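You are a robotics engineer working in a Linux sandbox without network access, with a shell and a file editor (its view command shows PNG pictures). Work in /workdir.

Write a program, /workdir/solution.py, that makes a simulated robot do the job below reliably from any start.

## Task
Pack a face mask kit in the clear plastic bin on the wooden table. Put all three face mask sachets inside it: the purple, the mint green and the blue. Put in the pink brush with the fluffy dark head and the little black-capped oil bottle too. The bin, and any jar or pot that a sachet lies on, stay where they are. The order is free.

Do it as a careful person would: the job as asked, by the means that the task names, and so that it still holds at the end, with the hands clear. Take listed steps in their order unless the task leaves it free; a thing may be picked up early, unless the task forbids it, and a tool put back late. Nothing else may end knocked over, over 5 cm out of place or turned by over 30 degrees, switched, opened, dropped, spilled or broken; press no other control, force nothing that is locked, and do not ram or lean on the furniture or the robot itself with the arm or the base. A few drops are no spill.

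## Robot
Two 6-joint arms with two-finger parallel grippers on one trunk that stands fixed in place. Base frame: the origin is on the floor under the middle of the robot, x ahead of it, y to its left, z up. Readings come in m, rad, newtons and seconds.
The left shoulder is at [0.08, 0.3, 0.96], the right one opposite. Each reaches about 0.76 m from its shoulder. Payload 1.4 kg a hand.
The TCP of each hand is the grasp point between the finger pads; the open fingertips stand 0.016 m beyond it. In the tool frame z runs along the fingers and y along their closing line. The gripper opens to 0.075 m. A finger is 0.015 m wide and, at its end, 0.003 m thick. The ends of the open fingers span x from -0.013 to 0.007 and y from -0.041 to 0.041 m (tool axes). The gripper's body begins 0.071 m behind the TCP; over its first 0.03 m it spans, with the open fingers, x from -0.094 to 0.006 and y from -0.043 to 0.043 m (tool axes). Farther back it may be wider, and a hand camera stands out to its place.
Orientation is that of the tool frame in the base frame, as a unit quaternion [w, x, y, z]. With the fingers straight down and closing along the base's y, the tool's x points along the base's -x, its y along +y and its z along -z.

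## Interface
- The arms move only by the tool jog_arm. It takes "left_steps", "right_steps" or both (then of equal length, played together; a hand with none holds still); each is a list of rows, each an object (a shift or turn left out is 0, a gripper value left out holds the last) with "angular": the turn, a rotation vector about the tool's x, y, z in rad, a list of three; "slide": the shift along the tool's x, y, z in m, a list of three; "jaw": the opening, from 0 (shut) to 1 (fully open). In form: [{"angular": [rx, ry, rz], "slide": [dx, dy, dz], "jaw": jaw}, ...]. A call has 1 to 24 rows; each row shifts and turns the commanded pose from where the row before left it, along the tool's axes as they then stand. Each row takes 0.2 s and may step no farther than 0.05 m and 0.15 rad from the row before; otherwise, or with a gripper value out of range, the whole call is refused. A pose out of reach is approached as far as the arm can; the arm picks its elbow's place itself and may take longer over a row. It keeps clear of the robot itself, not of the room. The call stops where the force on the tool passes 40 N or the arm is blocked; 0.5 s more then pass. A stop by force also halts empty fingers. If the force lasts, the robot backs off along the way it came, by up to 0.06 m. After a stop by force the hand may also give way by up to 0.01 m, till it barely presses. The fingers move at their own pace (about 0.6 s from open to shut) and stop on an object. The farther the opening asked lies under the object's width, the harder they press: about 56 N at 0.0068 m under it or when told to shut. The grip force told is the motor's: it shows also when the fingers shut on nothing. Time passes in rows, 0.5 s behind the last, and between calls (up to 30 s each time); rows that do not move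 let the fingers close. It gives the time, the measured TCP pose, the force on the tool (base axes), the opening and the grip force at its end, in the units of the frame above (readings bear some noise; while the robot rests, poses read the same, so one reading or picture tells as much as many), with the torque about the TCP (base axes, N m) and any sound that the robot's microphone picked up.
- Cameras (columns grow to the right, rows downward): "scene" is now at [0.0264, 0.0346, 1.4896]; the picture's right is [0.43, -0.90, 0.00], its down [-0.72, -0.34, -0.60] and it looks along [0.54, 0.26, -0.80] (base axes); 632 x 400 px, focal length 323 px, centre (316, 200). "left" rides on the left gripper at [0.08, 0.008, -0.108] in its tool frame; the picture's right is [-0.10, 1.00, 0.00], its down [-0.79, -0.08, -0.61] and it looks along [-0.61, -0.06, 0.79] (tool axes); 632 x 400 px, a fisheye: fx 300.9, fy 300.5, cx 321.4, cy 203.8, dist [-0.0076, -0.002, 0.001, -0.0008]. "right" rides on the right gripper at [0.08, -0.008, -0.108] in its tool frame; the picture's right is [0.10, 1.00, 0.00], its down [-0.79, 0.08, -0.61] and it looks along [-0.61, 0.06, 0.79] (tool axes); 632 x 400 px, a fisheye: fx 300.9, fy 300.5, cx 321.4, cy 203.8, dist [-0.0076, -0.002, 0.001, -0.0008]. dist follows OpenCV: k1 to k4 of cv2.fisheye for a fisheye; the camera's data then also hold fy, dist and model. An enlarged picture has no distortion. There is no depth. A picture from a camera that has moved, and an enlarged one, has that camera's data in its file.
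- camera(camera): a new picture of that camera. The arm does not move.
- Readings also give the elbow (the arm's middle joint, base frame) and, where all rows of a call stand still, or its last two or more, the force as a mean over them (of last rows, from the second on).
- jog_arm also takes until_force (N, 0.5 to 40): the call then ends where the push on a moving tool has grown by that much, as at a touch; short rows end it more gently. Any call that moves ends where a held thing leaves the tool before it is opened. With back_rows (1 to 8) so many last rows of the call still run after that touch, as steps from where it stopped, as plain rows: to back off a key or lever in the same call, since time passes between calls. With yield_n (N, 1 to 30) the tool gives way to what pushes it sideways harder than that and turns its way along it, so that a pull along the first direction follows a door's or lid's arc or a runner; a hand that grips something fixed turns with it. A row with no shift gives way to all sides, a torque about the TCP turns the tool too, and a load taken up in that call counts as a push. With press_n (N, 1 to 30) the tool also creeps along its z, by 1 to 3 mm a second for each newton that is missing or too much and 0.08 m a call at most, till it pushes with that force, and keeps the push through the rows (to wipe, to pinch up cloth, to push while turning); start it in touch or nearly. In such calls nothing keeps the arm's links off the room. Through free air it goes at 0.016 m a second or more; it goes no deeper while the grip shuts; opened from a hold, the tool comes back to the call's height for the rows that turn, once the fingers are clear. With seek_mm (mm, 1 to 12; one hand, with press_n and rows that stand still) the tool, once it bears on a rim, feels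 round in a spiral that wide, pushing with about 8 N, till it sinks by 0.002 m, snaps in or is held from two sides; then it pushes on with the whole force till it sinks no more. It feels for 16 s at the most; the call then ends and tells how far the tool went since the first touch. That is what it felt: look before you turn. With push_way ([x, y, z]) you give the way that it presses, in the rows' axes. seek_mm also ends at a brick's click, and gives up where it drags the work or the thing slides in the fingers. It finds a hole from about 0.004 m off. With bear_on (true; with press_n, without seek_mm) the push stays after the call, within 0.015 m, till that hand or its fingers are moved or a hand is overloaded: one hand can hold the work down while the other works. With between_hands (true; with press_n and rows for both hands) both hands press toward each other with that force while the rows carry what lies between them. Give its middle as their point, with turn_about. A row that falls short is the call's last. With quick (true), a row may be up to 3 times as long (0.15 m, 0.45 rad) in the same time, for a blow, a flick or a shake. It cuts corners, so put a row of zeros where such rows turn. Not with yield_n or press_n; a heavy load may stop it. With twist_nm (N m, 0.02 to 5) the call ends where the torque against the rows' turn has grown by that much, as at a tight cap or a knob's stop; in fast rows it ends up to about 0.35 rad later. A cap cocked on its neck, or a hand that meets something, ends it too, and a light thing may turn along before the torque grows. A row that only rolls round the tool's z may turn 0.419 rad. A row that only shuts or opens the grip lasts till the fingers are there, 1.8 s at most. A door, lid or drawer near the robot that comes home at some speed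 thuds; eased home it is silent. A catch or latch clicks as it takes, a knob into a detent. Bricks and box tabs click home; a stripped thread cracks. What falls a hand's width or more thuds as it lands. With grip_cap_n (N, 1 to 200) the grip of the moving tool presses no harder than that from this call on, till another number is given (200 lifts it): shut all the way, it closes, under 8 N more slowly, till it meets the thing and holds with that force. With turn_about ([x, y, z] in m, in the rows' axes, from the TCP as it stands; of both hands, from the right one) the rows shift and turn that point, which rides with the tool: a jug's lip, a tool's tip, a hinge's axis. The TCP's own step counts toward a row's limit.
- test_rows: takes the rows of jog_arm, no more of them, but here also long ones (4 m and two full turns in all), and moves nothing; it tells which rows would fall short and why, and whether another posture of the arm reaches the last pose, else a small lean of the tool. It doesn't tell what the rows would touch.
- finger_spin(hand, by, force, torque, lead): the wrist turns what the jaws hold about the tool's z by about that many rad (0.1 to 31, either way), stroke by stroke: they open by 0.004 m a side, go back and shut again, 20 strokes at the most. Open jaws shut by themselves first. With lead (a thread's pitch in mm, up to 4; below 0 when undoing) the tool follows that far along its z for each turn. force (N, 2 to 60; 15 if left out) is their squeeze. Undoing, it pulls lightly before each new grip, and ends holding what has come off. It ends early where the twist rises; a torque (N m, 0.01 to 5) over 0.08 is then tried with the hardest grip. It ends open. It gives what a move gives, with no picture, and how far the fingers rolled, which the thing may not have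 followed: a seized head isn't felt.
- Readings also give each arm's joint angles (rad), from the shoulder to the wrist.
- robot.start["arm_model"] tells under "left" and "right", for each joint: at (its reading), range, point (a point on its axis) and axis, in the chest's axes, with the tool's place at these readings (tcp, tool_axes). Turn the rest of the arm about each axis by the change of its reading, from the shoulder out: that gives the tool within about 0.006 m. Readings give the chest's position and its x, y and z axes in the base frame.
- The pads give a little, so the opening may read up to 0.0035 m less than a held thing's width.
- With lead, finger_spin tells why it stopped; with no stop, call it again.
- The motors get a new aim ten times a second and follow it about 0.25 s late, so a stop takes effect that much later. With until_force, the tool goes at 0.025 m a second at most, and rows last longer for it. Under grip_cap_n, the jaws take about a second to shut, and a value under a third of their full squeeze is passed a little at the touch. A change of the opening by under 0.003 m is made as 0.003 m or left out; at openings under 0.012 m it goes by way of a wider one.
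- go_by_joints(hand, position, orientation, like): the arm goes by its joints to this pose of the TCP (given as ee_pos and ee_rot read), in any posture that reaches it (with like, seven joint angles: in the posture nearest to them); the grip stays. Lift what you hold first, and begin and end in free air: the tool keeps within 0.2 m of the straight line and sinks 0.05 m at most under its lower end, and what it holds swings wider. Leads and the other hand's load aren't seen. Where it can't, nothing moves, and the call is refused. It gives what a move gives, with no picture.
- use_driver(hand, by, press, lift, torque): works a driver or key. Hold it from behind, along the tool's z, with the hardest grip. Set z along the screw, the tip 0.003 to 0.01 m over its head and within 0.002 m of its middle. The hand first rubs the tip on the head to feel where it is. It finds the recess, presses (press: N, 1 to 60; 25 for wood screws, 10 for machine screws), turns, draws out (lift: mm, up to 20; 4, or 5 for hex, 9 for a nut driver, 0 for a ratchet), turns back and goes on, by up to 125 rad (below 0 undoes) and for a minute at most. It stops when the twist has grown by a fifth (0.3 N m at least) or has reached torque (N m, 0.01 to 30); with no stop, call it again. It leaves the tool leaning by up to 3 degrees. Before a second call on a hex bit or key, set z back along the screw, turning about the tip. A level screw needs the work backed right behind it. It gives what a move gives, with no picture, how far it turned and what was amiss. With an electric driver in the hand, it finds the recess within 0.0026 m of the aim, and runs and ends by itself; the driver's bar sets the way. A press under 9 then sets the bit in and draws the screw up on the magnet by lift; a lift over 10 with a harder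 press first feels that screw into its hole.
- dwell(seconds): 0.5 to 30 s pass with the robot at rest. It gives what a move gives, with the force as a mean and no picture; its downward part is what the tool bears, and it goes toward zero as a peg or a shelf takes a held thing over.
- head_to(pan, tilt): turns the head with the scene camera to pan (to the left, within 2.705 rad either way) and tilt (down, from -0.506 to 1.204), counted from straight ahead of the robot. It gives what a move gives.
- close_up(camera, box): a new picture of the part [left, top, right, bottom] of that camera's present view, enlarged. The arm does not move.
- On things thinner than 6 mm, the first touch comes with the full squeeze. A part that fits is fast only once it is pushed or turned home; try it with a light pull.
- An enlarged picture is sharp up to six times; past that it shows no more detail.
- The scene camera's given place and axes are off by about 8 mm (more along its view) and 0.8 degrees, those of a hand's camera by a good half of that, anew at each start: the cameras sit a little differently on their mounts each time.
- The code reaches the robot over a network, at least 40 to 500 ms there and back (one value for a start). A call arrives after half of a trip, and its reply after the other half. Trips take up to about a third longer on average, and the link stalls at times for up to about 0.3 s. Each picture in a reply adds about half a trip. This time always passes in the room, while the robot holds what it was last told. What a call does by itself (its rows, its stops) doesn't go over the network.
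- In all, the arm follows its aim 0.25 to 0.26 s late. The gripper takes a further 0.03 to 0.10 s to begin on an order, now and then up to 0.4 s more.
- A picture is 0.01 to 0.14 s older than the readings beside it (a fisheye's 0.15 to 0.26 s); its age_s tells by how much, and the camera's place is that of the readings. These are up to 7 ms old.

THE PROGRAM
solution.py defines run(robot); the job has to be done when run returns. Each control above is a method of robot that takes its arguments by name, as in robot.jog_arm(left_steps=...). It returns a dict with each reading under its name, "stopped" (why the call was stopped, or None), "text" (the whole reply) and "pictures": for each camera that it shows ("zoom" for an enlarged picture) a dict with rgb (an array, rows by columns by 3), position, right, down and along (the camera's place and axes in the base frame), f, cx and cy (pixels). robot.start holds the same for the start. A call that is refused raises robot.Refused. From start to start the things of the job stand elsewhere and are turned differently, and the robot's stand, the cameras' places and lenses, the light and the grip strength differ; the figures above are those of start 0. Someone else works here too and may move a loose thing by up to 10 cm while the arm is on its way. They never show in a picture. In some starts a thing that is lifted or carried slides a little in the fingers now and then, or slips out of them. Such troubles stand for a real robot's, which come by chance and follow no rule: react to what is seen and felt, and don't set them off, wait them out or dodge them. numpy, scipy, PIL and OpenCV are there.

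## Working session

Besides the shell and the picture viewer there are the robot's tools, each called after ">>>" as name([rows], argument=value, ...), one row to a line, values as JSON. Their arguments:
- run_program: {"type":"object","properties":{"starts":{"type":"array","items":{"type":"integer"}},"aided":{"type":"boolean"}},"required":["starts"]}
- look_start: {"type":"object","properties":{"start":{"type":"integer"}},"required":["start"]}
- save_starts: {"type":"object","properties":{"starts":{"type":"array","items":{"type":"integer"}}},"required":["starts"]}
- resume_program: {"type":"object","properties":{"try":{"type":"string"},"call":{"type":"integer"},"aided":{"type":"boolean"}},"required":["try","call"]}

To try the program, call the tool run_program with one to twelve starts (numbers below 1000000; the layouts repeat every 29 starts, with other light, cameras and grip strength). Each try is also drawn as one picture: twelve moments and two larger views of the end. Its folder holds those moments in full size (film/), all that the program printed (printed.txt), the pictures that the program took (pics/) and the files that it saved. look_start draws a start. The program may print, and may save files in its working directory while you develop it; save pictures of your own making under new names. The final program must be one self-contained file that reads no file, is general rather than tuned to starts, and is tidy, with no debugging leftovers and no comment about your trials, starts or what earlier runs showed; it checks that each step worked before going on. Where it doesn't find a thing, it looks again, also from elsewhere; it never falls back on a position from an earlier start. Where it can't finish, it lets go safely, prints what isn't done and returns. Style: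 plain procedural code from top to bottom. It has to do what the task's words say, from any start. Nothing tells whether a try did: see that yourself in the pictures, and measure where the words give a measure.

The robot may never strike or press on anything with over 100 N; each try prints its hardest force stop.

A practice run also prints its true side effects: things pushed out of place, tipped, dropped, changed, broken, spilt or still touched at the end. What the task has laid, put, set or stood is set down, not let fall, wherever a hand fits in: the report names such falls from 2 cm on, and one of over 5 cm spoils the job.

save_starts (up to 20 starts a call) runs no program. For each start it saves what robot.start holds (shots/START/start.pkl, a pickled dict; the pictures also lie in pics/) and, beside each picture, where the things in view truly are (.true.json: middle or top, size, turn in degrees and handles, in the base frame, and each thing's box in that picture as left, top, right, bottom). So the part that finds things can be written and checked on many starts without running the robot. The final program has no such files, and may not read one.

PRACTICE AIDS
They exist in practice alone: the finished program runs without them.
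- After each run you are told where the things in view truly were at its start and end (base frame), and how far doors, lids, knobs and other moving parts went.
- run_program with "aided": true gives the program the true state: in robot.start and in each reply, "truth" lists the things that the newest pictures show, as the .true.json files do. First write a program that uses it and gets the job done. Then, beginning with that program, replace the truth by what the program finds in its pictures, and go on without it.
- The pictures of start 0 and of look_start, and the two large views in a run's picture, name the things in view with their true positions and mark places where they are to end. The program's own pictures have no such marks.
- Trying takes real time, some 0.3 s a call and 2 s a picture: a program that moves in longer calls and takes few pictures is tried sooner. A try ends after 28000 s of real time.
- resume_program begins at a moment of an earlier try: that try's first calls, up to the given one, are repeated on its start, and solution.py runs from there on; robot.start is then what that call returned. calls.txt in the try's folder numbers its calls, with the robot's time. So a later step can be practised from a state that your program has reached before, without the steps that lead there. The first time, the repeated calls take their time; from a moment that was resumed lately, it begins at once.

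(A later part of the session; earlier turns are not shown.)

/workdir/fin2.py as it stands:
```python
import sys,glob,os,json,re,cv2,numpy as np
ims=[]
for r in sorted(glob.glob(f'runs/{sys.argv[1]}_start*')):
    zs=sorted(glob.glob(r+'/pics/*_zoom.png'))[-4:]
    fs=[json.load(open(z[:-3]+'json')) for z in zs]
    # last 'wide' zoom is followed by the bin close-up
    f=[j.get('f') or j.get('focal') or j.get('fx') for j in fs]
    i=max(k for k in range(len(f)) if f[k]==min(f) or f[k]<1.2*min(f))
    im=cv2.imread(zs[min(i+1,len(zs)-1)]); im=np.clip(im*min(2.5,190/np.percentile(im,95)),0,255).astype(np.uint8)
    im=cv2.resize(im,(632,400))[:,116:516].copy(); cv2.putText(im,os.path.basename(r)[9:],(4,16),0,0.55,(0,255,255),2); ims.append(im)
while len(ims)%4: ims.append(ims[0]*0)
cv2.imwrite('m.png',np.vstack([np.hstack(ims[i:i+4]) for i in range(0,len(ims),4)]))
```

View /workdir/m.png

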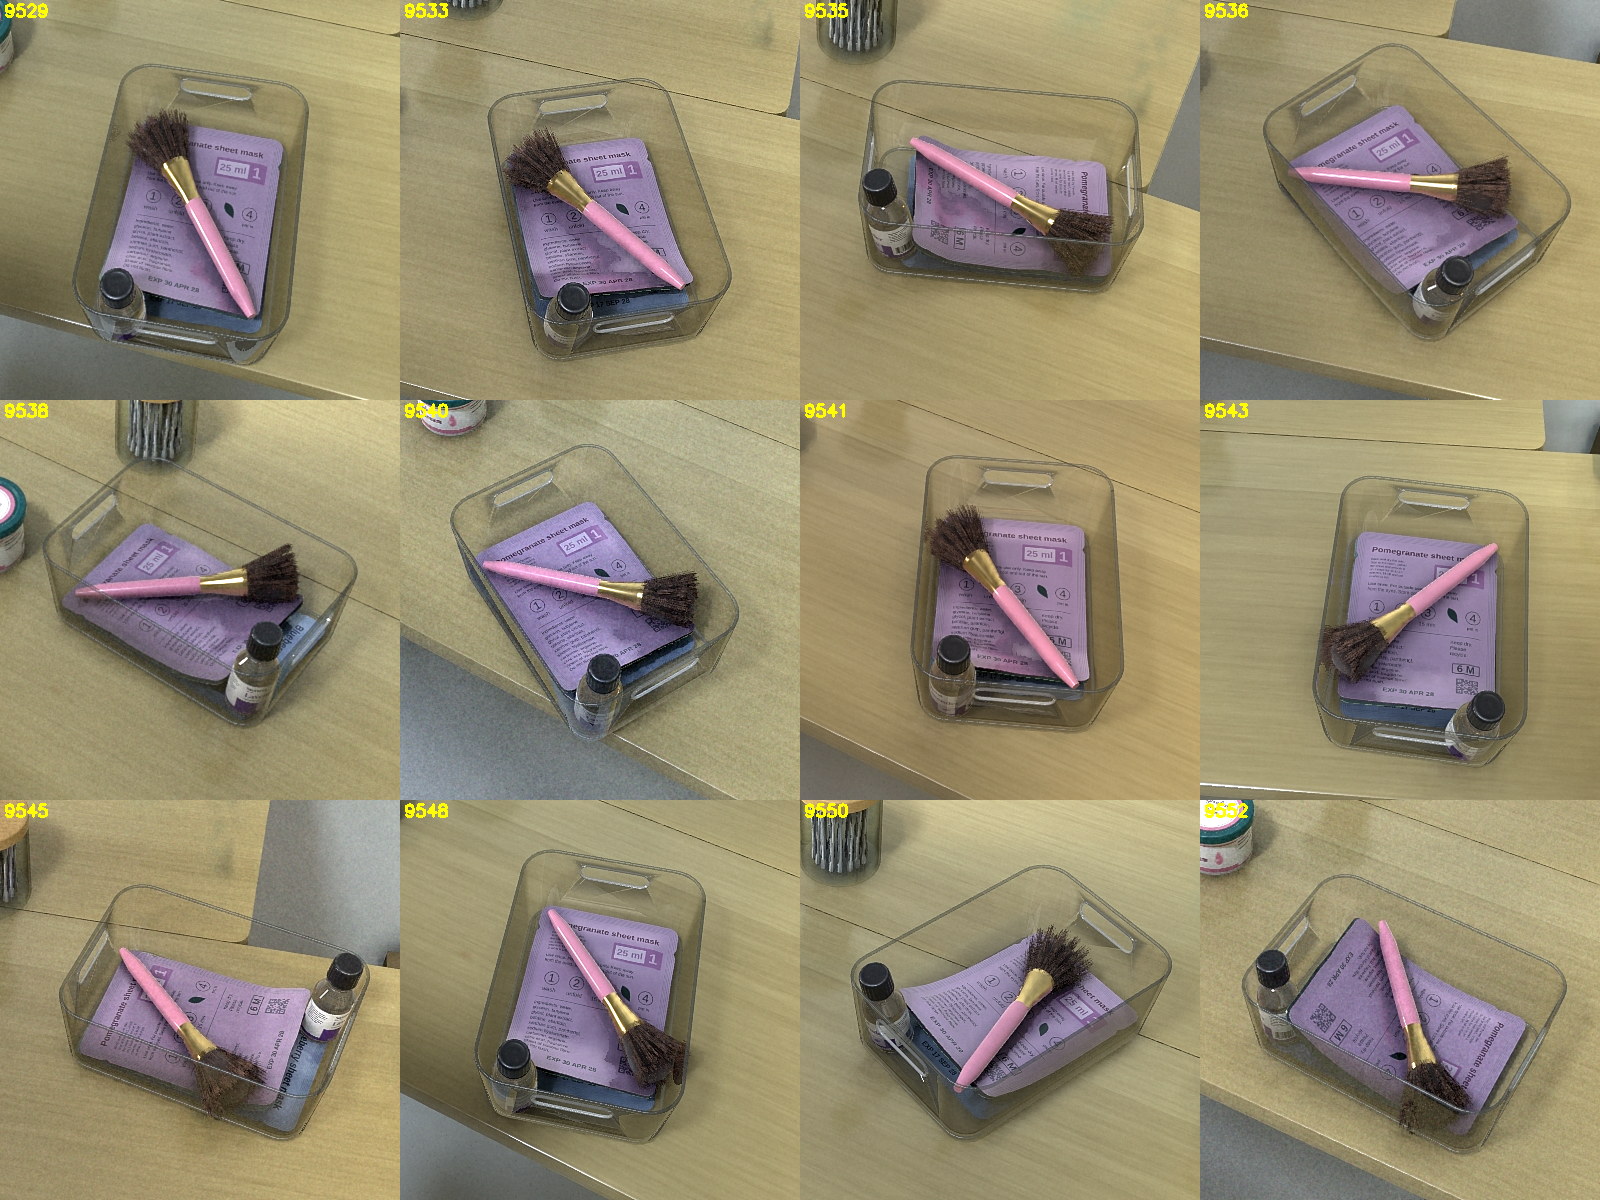

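View /workdir/runs/065_start9552/film.png

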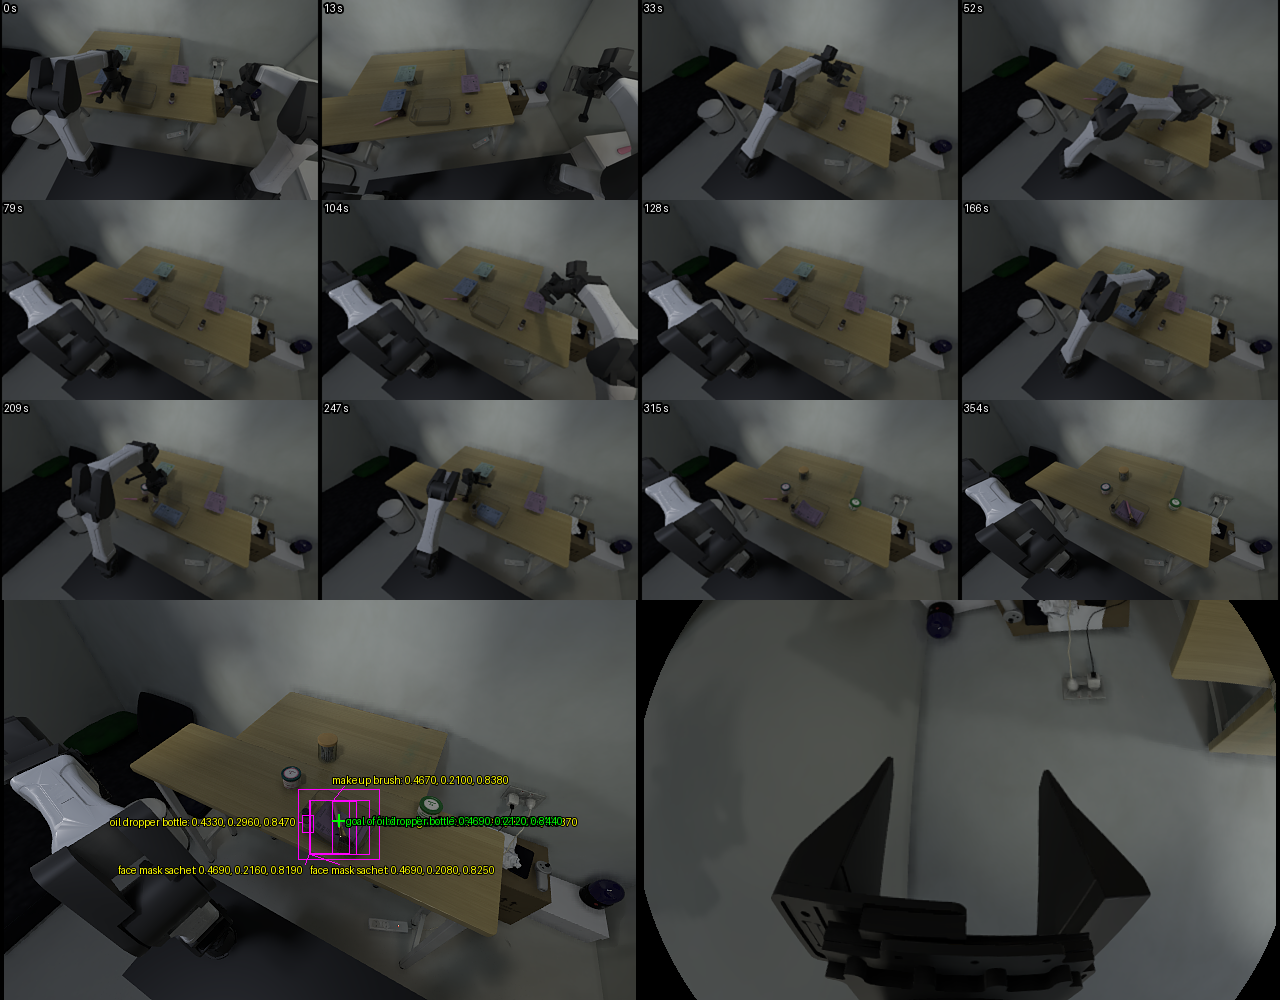

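>>> run_program(starts=[9554,9557,9560,9563,9566,9568,9542,9546,9549,9553,9556,9559])

```text
start 9554: the program ran to its end; ended at 408 s after 219 calls; force stops 0; side effects: none; picture: runs/066_start9554/film.png
truly, at the start (base frame, m): face mask sachet middle [0.61, -0.019, 0.855], turned -90.0 degrees; clear organiser bin middle [0.599, 0.183, 0.837], turned -21.0 degrees; face mask sachet middle [0.71, 0.391, 0.897], turned -90.0 degrees; face mask sachet middle [0.53, 0.441, 0.855], turned -90.0 degrees; makeup brush middle [0.402, 0.369, 0.816], turned -50.0 degrees; oil dropper bottle middle [0.42, 0.011, 0.84], turned -90.0 degrees; face cream jar middle [0.53, 0.441, 0.825], turned -90.0 degrees; lid middle [0.42, 0.011, 0.874], turned -90.0 degrees; cotton bud pot middle [0.71, 0.391, 0.847], turned -90.0 degrees; clay mask jar middle [0.61, -0.019, 0.825], turned -90.0 degrees
truly, at the end (base frame, m): face mask sachet middle [0.603, 0.193, 0.816]; clear organiser bin middle [0.599, 0.183, 0.837], turned -21.0 degrees; face mask sachet middle [0.603, 0.193, 0.812]; face mask sachet middle [0.596, 0.174, 0.806]; makeup brush middle [0.635, 0.174, 0.831], turned 88.0 degrees; oil dropper bottle middle [0.532, 0.122, 0.847], turned -50.0 degrees; dial middle [0.0, -0.62, 0.868], turned to 0.0 degrees (shut 0.0, open 355.0); kitchen timer middle [0.0, -0.62, 0.837], turned -170.0 degrees
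truly, parts that move: dial turns from 0 (shut) to 355 (open) degrees: 0 at the start, 0 to 0 on the way, 0 at the end
The kit is packed.

start 9557: the program ran to its end; ended at 355 s after 203 calls; force stops 0; side effects: none; picture: runs/066_start9557/film.png
truly, at the start (base frame, m): face mask sachet middle [0.61, -0.102, 0.855], turned -90.0 degrees; clear organiser bin middle [0.389, 0.075, 0.837], turned -178.0 degrees; face mask sachet middle [0.71, 0.308, 0.897], turned -90.0 degrees; face mask sachet middle [0.53, 0.358, 0.855], turned -90.0 degrees; makeup brush middle [0.363, 0.333, 0.816], turned -82.0 degrees; oil dropper bottle middle [0.42, -0.072, 0.84], turned -90.0 degrees; face cream jar middle [0.53, 0.358, 0.825], turned -90.0 degrees; lid middle [0.42, -0.072, 0.874], turned -90.0 degrees; lid middle [0.61, -0.102, 0.848], turned -90.0 degrees; clay mask jar middle [0.61, -0.102, 0.825], turned -90.0 degrees; cotton bud pot middle [0.71, 0.308, 0.847], turned -90.0 degrees
truly, at the end (base frame, m): face mask sachet middle [0.388, 0.087, 0.817]; clear organiser bin middle [0.388, 0.076, 0.837], turned -177.0 degrees; face mask sachet middle [0.388, 0.087, 0.812]; face mask sachet middle [0.388, 0.067, 0.806]; makeup brush middle [0.381, 0.07, 0.836], turned 124.0 degrees; oil dropper bottle middle [0.351, -0.007, 0.847], turned -71.0 degrees
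The kit is packed.

start 9560: the program ran to its end; ended at 405 s after 228 calls; force stops 0; side effects: none; picture: runs/066_start9560/film.png
truly, at the start (base frame, m): face mask sachet middle [0.66, -0.281, 0.855], turned -90.0 degrees; clear organiser bin middle [0.576, -0.05, 0.837], turned -109.0 degrees; face mask sachet middle [0.76, 0.129, 0.897], turned -90.0 degrees; face mask sachet middle [0.58, 0.179, 0.855], turned -90.0 degrees; makeup brush middle [0.438, 0.226, 0.816], turned -175.0 degrees; oil dropper bottle middle [0.47, -0.251, 0.84], turned -90.0 degrees; lid middle [0.47, -0.251, 0.874], turned -90.0 degrees; lid middle [0.58, 0.179, 0.848], turned -90.0 degrees; face cream jar middle [0.58, 0.179, 0.825], turned -90.0 degrees; lid middle [0.66, -0.281, 0.848], turned -90.0 degrees; clay mask jar middle [0.66, -0.281, 0.825], turned -90.0 degrees; cotton bud pot middle [0.76, 0.129, 0.847], turned -90.0 degrees
truly, at the end (base frame, m): face mask sachet middle [0.584, -0.052, 0.816]; clear organiser bin middle [0.573, -0.049, 0.837], turned -109.0 degrees; face mask sachet middle [0.581, -0.054, 0.811]; face mask sachet middle [0.58, -0.05, 0.806]; makeup brush middle [0.569, -0.026, 0.833], turned 169.0 degrees; oil dropper bottle middle [0.482, -0.064, 0.845], turned -85.0 degrees; lid middle [0.66, -0.281, 0.848], turned -90.0 degrees; clay mask jar middle [0.66, -0.281, 0.825], turned -90.0 degrees
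brush: the brush is not seen where it was
The kit is packed.

start 9563: the program ran to its end; ended at 370 s after 204 calls; force stops 0; side effects: none; picture: runs/066_start9563/film.png
truly, at the start (base frame, m): face mask sachet middle [0.61, -0.014, 0.855], turned -90.0 degrees; clear organiser bin middle [0.53, 0.191, 0.837], turned -71.0 degrees; face mask sachet middle [0.71, 0.396, 0.897], turned -90.0 degrees; face mask sachet middle [0.53, 0.446, 0.855], turned -90.0 degrees; makeup brush middle [0.383, 0.541, 0.816], turned 20.0 degrees; oil dropper bottle middle [0.42, 0.016, 0.84], turned -90.0 degrees; face cream jar middle [0.53, 0.446, 0.825], turned -90.0 degrees; lid middle [0.42, 0.016, 0.874], turned -90.0 degrees; cotton bud pot middle [0.71, 0.396, 0.847], turned -90.0 degrees; clay mask jar middle [0.61, -0.014, 0.825], turned -90.0 degrees
truly, at the end (base frame, m): face mask sachet middle [0.54, 0.196, 0.818]; clear organiser bin middle [0.53, 0.191, 0.837], turned -71.0 degrees; face mask sachet middle [0.539, 0.196, 0.814]; face mask sachet middle [0.539, 0.194, 0.806]; makeup brush middle [0.529, 0.191, 0.839], turned 49.0 degrees; oil dropper bottle middle [0.44, 0.206, 0.845], turned -95.0 degrees
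truly, parts that move: dial turns from 0 (shut) to 355 (open) degrees: 0 at the start, 0 to 0 on the way, 0 at the end
The kit is packed.

start 9566: the program ran to its end; ended at 380 s after 210 calls; force stops 0; side effects: none; picture: runs/066_start9566/film.png
truly, at the start (base frame, m): face mask sachet middle [0.561, -0.23, 0.855], turned -90.0 degrees; clear organiser bin middle [0.554, -0.013, 0.837], turned 23.0 degrees; face mask sachet middle [0.661, 0.18, 0.897], turned -90.0 degrees; face mask sachet middle [0.481, 0.23, 0.855], turned -90.0 degrees; makeup brush middle [0.354, 0.232, 0.816], turned -85.0 degrees; oil dropper bottle middle [0.371, -0.2, 0.84], turned -90.0 degrees; lid middle [0.371, -0.2, 0.874], turned -90.0 degrees; lid middle [0.481, 0.23, 0.848], turned -90.0 degrees; face cream jar middle [0.481, 0.23, 0.825], turned -90.0 degrees; lid middle [0.561, -0.23, 0.848], turned -90.0 degrees; clay mask jar middle [0.561, -0.23, 0.825], turned -90.0 degrees; cotton bud pot middle [0.661, 0.18, 0.848], turned -90.0 degrees
truly, at the end (base frame, m): face mask sachet middle [0.558, -0.024, 0.816]; clear organiser bin middle [0.554, -0.013, 0.837], turned 23.0 degrees; face mask sachet middle [0.558, -0.023, 0.812]; face mask sachet middle [0.555, -0.022, 0.806]; makeup brush middle [0.555, -0.011, 0.838], turned -47.0 degrees; oil dropper bottle middle [0.561, 0.078, 0.845], turned -81.0 degrees; lid middle [0.56, -0.23, 0.848], turned -90.0 degrees; clay mask jar middle [0.56, -0.23, 0.825], turned -90.0 degrees
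The kit is packed.

start 9568: the program ran to its end; ended at 421 s after 210 calls; force stops 0; side effects: none; picture: runs/066_start9568/film.png
truly, at the start (base frame, m): face mask sachet middle [0.61, -0.041, 0.855], turned -90.0 degrees; clear organiser bin middle [0.589, 0.153, 0.837], turned 156.0 degrees; face mask sachet middle [0.71, 0.369, 0.897], turned -90.0 degrees; face mask sachet middle [0.53, 0.419, 0.855], turned -90.0 degrees; makeup brush middle [0.381, 0.484, 0.815], turned -155.0 degrees; oil dropper bottle middle [0.42, -0.011, 0.84], turned -90.0 degrees; face cream jar middle [0.53, 0.419, 0.825], turned -90.0 degrees; lid middle [0.42, -0.011, 0.874], turned -90.0 degrees; cotton bud pot middle [0.71, 0.369, 0.847], turned -90.0 degrees; clay mask jar middle [0.61, -0.041, 0.825], turned -90.0 degrees
truly, at the end (base frame, m): face mask sachet middle [0.593, 0.164, 0.816]; clear organiser bin middle [0.589, 0.153, 0.837], turned 156.0 degrees; face mask sachet middle [0.594, 0.163, 0.812]; face mask sachet middle [0.585, 0.144, 0.806]; makeup brush middle [0.593, 0.178, 0.823], turned -152.0 degrees; oil dropper bottle middle [0.594, 0.061, 0.847], turned -116.0 degrees
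The kit is packed.

start 9542: the program ran to its end; ended at 378 s after 203 calls; force stops 0; side effects: none; picture: runs/066_start9542/film.png
truly, at the start (base frame, m): face mask sachet middle [0.61, -0.039, 0.855], turned -90.0 degrees; clear organiser bin middle [0.627, 0.15, 0.837], turned -3.0 degrees; face mask sachet middle [0.71, 0.371, 0.897], turned -90.0 degrees; face mask sachet middle [0.53, 0.421, 0.855], turned -90.0 degrees; makeup brush middle [0.408, 0.496, 0.816], turned -60.0 degrees; oil dropper bottle middle [0.42, -0.009, 0.84], turned -90.0 degrees; lid middle [0.53, 0.421, 0.848], turned -90.0 degrees; face cream jar middle [0.53, 0.421, 0.825], turned -90.0 degrees; lid middle [0.42, -0.009, 0.874], turned -90.0 degrees; cotton bud pot middle [0.71, 0.371, 0.847], turned -90.0 degrees; clay mask jar middle [0.61, -0.039, 0.825], turned -90.0 degrees
truly, at the end (base frame, m): face mask sachet middle [0.626, 0.139, 0.816]; clear organiser bin middle [0.627, 0.15, 0.837], turned -3.0 degrees; face mask sachet middle [0.626, 0.139, 0.812]; face mask sachet middle [0.624, 0.142, 0.806]; makeup brush middle [0.626, 0.152, 0.836], turned 87.0 degrees; oil dropper bottle middle [0.675, 0.229, 0.845], turned -83.0 degrees; dial middle [0.0, -0.67, 0.868], turned to 0.0 degrees (shut 0.0, open 355.0)
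truly, parts that move: dial turns from 0 (shut) to 355 (open) degrees: 0 at the start, 0 to 0 on the way, 0 at the end
The kit is packed.

start 9546: the program ran to its end; ended at 398 s after 210 calls; force stops 0; side effects: none; picture: runs/066_start9546/film.png
truly, at the start (base frame, m): face mask sachet middle [0.61, -0.038, 0.855], turned -90.0 degrees; clear organiser bin middle [0.538, 0.151, 0.837], turned 56.0 degrees; face mask sachet middle [0.71, 0.372, 0.897], turned -90.0 degrees; face mask sachet middle [0.53, 0.422, 0.855], turned -90.0 degrees; makeup brush middle [0.44, 0.304, 0.816], turned 180.0 degrees; oil dropper bottle middle [0.42, -0.008, 0.84], turned -90.0 degrees; lid middle [0.53, 0.422, 0.848], turned -90.0 degrees; face cream jar middle [0.53, 0.422, 0.825], turned -90.0 degrees; lid middle [0.42, -0.008, 0.874], turned -90.0 degrees; cotton bud pot middle [0.71, 0.372, 0.847], turned -90.0 degrees; clay mask jar middle [0.61, -0.038, 0.825], turned -90.0 degrees
truly, at the end (base frame, m): face mask sachet middle [0.547, 0.147, 0.816]; clear organiser bin middle [0.538, 0.151, 0.837], turned 56.0 degrees; face mask sachet middle [0.546, 0.148, 0.812]; face mask sachet middle [0.533, 0.151, 0.806]; makeup brush middle [0.542, 0.144, 0.829], turned -173.0 degrees; oil dropper bottle middle [0.495, 0.233, 0.846], turned -150.0 degrees
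The kit is packed.

start 9549: the program ran to its end; ended at 349 s after 201 calls; force stops 0; side effects: none; picture: runs/066_start9549/film.png
truly, at the start (base frame, m): face mask sachet middle [0.61, -0.01, 0.855], turned -90.0 degrees; clear organiser bin middle [0.572, 0.168, 0.837], turned 82.0 degrees; face mask sachet middle [0.71, 0.4, 0.897], turned -90.0 degrees; face mask sachet middle [0.53, 0.45, 0.855], turned -90.0 degrees; makeup brush middle [0.388, 0.387, 0.816], turned 160.0 degrees; oil dropper bottle middle [0.42, 0.02, 0.84], turned -90.0 degrees; face cream jar middle [0.53, 0.45, 0.825], turned -90.0 degrees; lid middle [0.42, 0.02, 0.874], turned -90.0 degrees; cotton bud pot middle [0.71, 0.4, 0.847], turned -90.0 degrees; clay mask jar middle [0.61, -0.01, 0.825], turned -90.0 degrees
truly, at the end (base frame, m): face mask sachet middle [0.58, 0.165, 0.817]; clear organiser bin middle [0.572, 0.168, 0.837], turned 82.0 degrees; face mask sachet middle [0.582, 0.166, 0.813]; face mask sachet middle [0.582, 0.167, 0.806]; makeup brush middle [0.583, 0.17, 0.833], turned 141.0 degrees; oil dropper bottle middle [0.486, 0.136, 0.844], turned -83.0 degrees; lid middle [0.526, 0.45, 0.848], turned -90.0 degrees
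truly, parts that move: dial turns from 0 (shut) to 355 (open) degrees: 0 at the start, 0 to 0 on the way, 0 at the end
The kit is packed.

start 9553: the program ran to its end; ended at 441 s after 208 calls; force stops 0; side effects: none; picture: runs/066_start9553/film.png
truly, at the start (base frame, m): face mask sachet middle [0.555, -0.23, 0.855], turned -90.0 degrees; clear organiser bin middle [0.503, 0.049, 0.837], turned 0.0 degrees; face mask sachet middle [0.655, 0.18, 0.897], turned -90.0 degrees; face mask sachet middle [0.475, 0.23, 0.855], turned -90.0 degrees; makeup brush middle [0.403, 0.32, 0.816], turned -5.0 degrees; oil dropper bottle middle [0.365, -0.2, 0.84], turned -90.0 degrees; lid middle [0.365, -0.2, 0.874], turned -90.0 degrees; lid middle [0.475, 0.23, 0.848], turned -90.0 degrees; face cream jar middle [0.475, 0.23, 0.825], turned -90.0 degrees; lid middle [0.555, -0.23, 0.848], turned -90.0 degrees; clay mask jar middle [0.555, -0.23, 0.825], turned -90.0 degrees; cotton bud pot middle [0.655, 0.18, 0.848], turned -90.0 degrees
truly, at the end (base frame, m): face mask sachet middle [0.502, 0.06, 0.816]; clear organiser bin middle [0.503, 0.049, 0.837], turned 0.0 degrees; face mask sachet middle [0.504, 0.06, 0.812]; face mask sachet middle [0.503, 0.04, 0.806]; makeup brush middle [0.495, 0.046, 0.836], turned 62.0 degrees; oil dropper bottle middle [0.546, -0.032, 0.847], turned -14.0 degrees; lid middle [0.553, -0.23, 0.848], turned -92.0 degrees; clay mask jar middle [0.553, -0.23, 0.825], turned -92.0 degrees
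The kit is packed.

start 9556: the program ran to its end; ended at 348 s after 209 calls; force stops 0; side effects: none; picture: runs/066_start9556/film.png
truly, at the start (base frame, m): face mask sachet middle [0.61, -0.054, 0.855], turned -90.0 degrees; clear organiser bin middle [0.529, 0.195, 0.837], turned 171.0 degrees; face mask sachet middle [0.71, 0.356, 0.897], turned -90.0 degrees; face mask sachet middle [0.53, 0.406, 0.855], turned -90.0 degrees; makeup brush middle [0.45, 0.526, 0.816], turned -2.0 degrees; oil dropper bottle middle [0.42, -0.024, 0.84], turned -90.0 degrees; face cream jar middle [0.53, 0.406, 0.825], turned -90.0 degrees; lid middle [0.42, -0.024, 0.874], turned -90.0 degrees; cotton bud pot middle [0.71, 0.356, 0.847], turned -90.0 degrees; clay mask jar middle [0.61, -0.054, 0.825], turned -90.0 degrees
truly, at the end (base frame, m): face mask sachet middle [0.531, 0.206, 0.816]; clear organiser bin middle [0.529, 0.195, 0.837], turned 171.0 degrees; face mask sachet middle [0.531, 0.206, 0.811]; face mask sachet middle [0.53, 0.205, 0.806]; makeup brush middle [0.535, 0.218, 0.824], turned -60.0 degrees; oil dropper bottle middle [0.476, 0.121, 0.845], turned -177.0 degrees
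The kit is packed.

start 9559: the program ran to its end; ended at 356 s after 197 calls; force stops 0; side effects: none; picture: runs/066_start9559/film.png
truly, at the start (base frame, m): face mask sachet middle [0.61, -0.082, 0.855], turned -90.0 degrees; clear organiser bin middle [0.491, 0.136, 0.837], turned 148.0 degrees; face mask sachet middle [0.71, 0.328, 0.897], turned -90.0 degrees; face mask sachet middle [0.53, 0.378, 0.855], turned -90.0 degrees; makeup brush middle [0.447, 0.418, 0.816], turned 88.0 degrees; oil dropper bottle middle [0.42, -0.052, 0.84], turned -90.0 degrees; lid middle [0.53, 0.378, 0.848], turned -90.0 degrees; face cream jar middle [0.53, 0.378, 0.825], turned -90.0 degrees; lid middle [0.42, -0.052, 0.874], turned -90.0 degrees; clay mask jar middle [0.61, -0.082, 0.825], turned -90.0 degrees; cotton bud pot middle [0.71, 0.328, 0.847], turned -90.0 degrees
truly, at the end (base frame, m): face mask sachet middle [0.497, 0.146, 0.818]; clear organiser bin middle [0.491, 0.136, 0.837], turned 148.0 degrees; face mask sachet middle [0.496, 0.146, 0.814]; face mask sachet middle [0.497, 0.143, 0.806]; makeup brush middle [0.503, 0.143, 0.833], turned -84.0 degrees; oil dropper bottle middle [0.409, 0.093, 0.845], turned -69.0 degrees
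truly, parts that move: dial turns from 0 (shut) to 355 (open) degrees: 0 at the start, 0 to 0 on the way, 0 at the end
The kit is packed.
```

```bash
cd /workdir && python3 fin2.py 066; cmp solution.py dev/solution_v65.py && echo same; grep -nE "open\(|imwrite|imread|np\.save|pickle|truth|TODO|debug" solution.py; grep -n "print(" solution.py; grep -nE "^\s*#|  # " solution.py; for r in runs/065_start* runs/066_start*; do n=$(grep -vc "The kit is packed" $r/printed.txt); [ $n -gt 0 ] && { echo $r; cat $r/printed.txt; }; done
```

```text
same
1397:            print(f"{hand} arm: {failure}")
1562:                print(f"{KIT[name]}: not found")
1571:            print(f"{KIT[name]}: {failure}")
1585:        print(f"Stopped: {failure}")
1589:    print("Not in the bin: " + ", ".join(left_out) if left_out else "The kit is packed.")
15:# The things of the job, in the order of packing, and their measures (m).
21:SACHET_HEIGHTS = (0.856, 0.898)          # lying on a jar, on the pot
23:BIN_RIM = (0.1012, 0.0718, 0.023)        # half length, half width, corner radius
30:# The arms (m, rad).
40:# What is known of the robot and the table while the job runs.
48:# ---------------------------------------------------------------- geometry
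107:# ---------------------------------------------------------------- kinematics
161:# ---------------------------------------------------------------- clearance
253:# ---------------------------------------------------------------- moving
372:# ---------------------------------------------------------------- cameras
374:# Colours as (log red/green, log blue/green).
522:# ---------------------------------------------------------------- seeing sachets
609:# ---------------------------------------------------------------- calibration
724:# ---------------------------------------------------------------- seeing the bin
821:# ---------------------------------------------------------------- seeing the brush and the bottle
832:# For each thing: a colour, its weight, points that have it and points that have not.
968:# ---------------------------------------------------------------- planning for sachets
970:PINCH_DEPTH = 0.015      # from the sachet's edge to the TCP
1085:# ---------------------------------------------------------------- planning for the brush and the bottle
1088:CAP = 0.036              # from the bottle's middle to the grip on its cap
1091:TIP_ROOM = 0.018         # between the fingertips and the sachets, which crumple when they are pressed
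1214:# ---------------------------------------------------------------- looking for the things
1216:# Where the head looks in turn, from the middle of the work.
1218:SURE = 0.88              # a likeness that needs no second look
1361:# ---------------------------------------------------------------- taking and setting down
1514:# ---------------------------------------------------------------- the job
runs/065_start9545
blue sachet: the blue sachet is not seen where it was
The kit is packed.
runs/066_start9560
brush: the brush is not seen where it was
The kit is packed.
```

View /workdir/m.png

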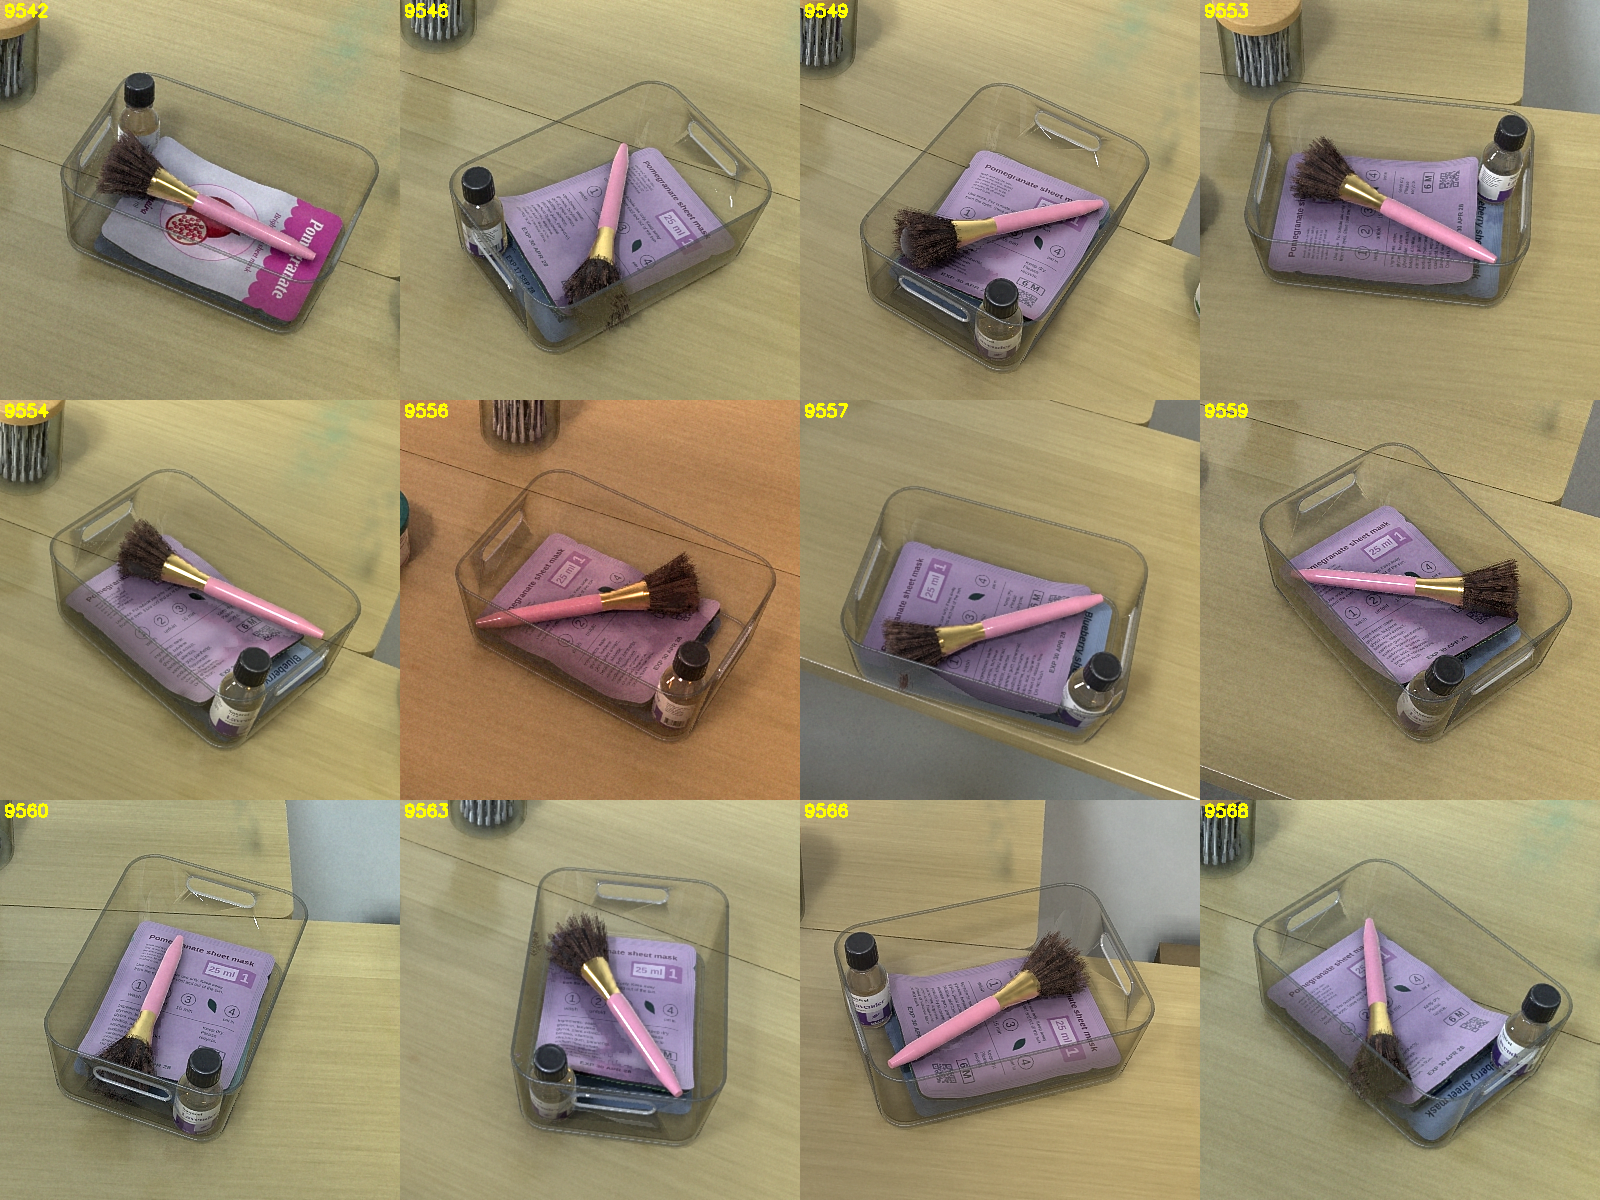

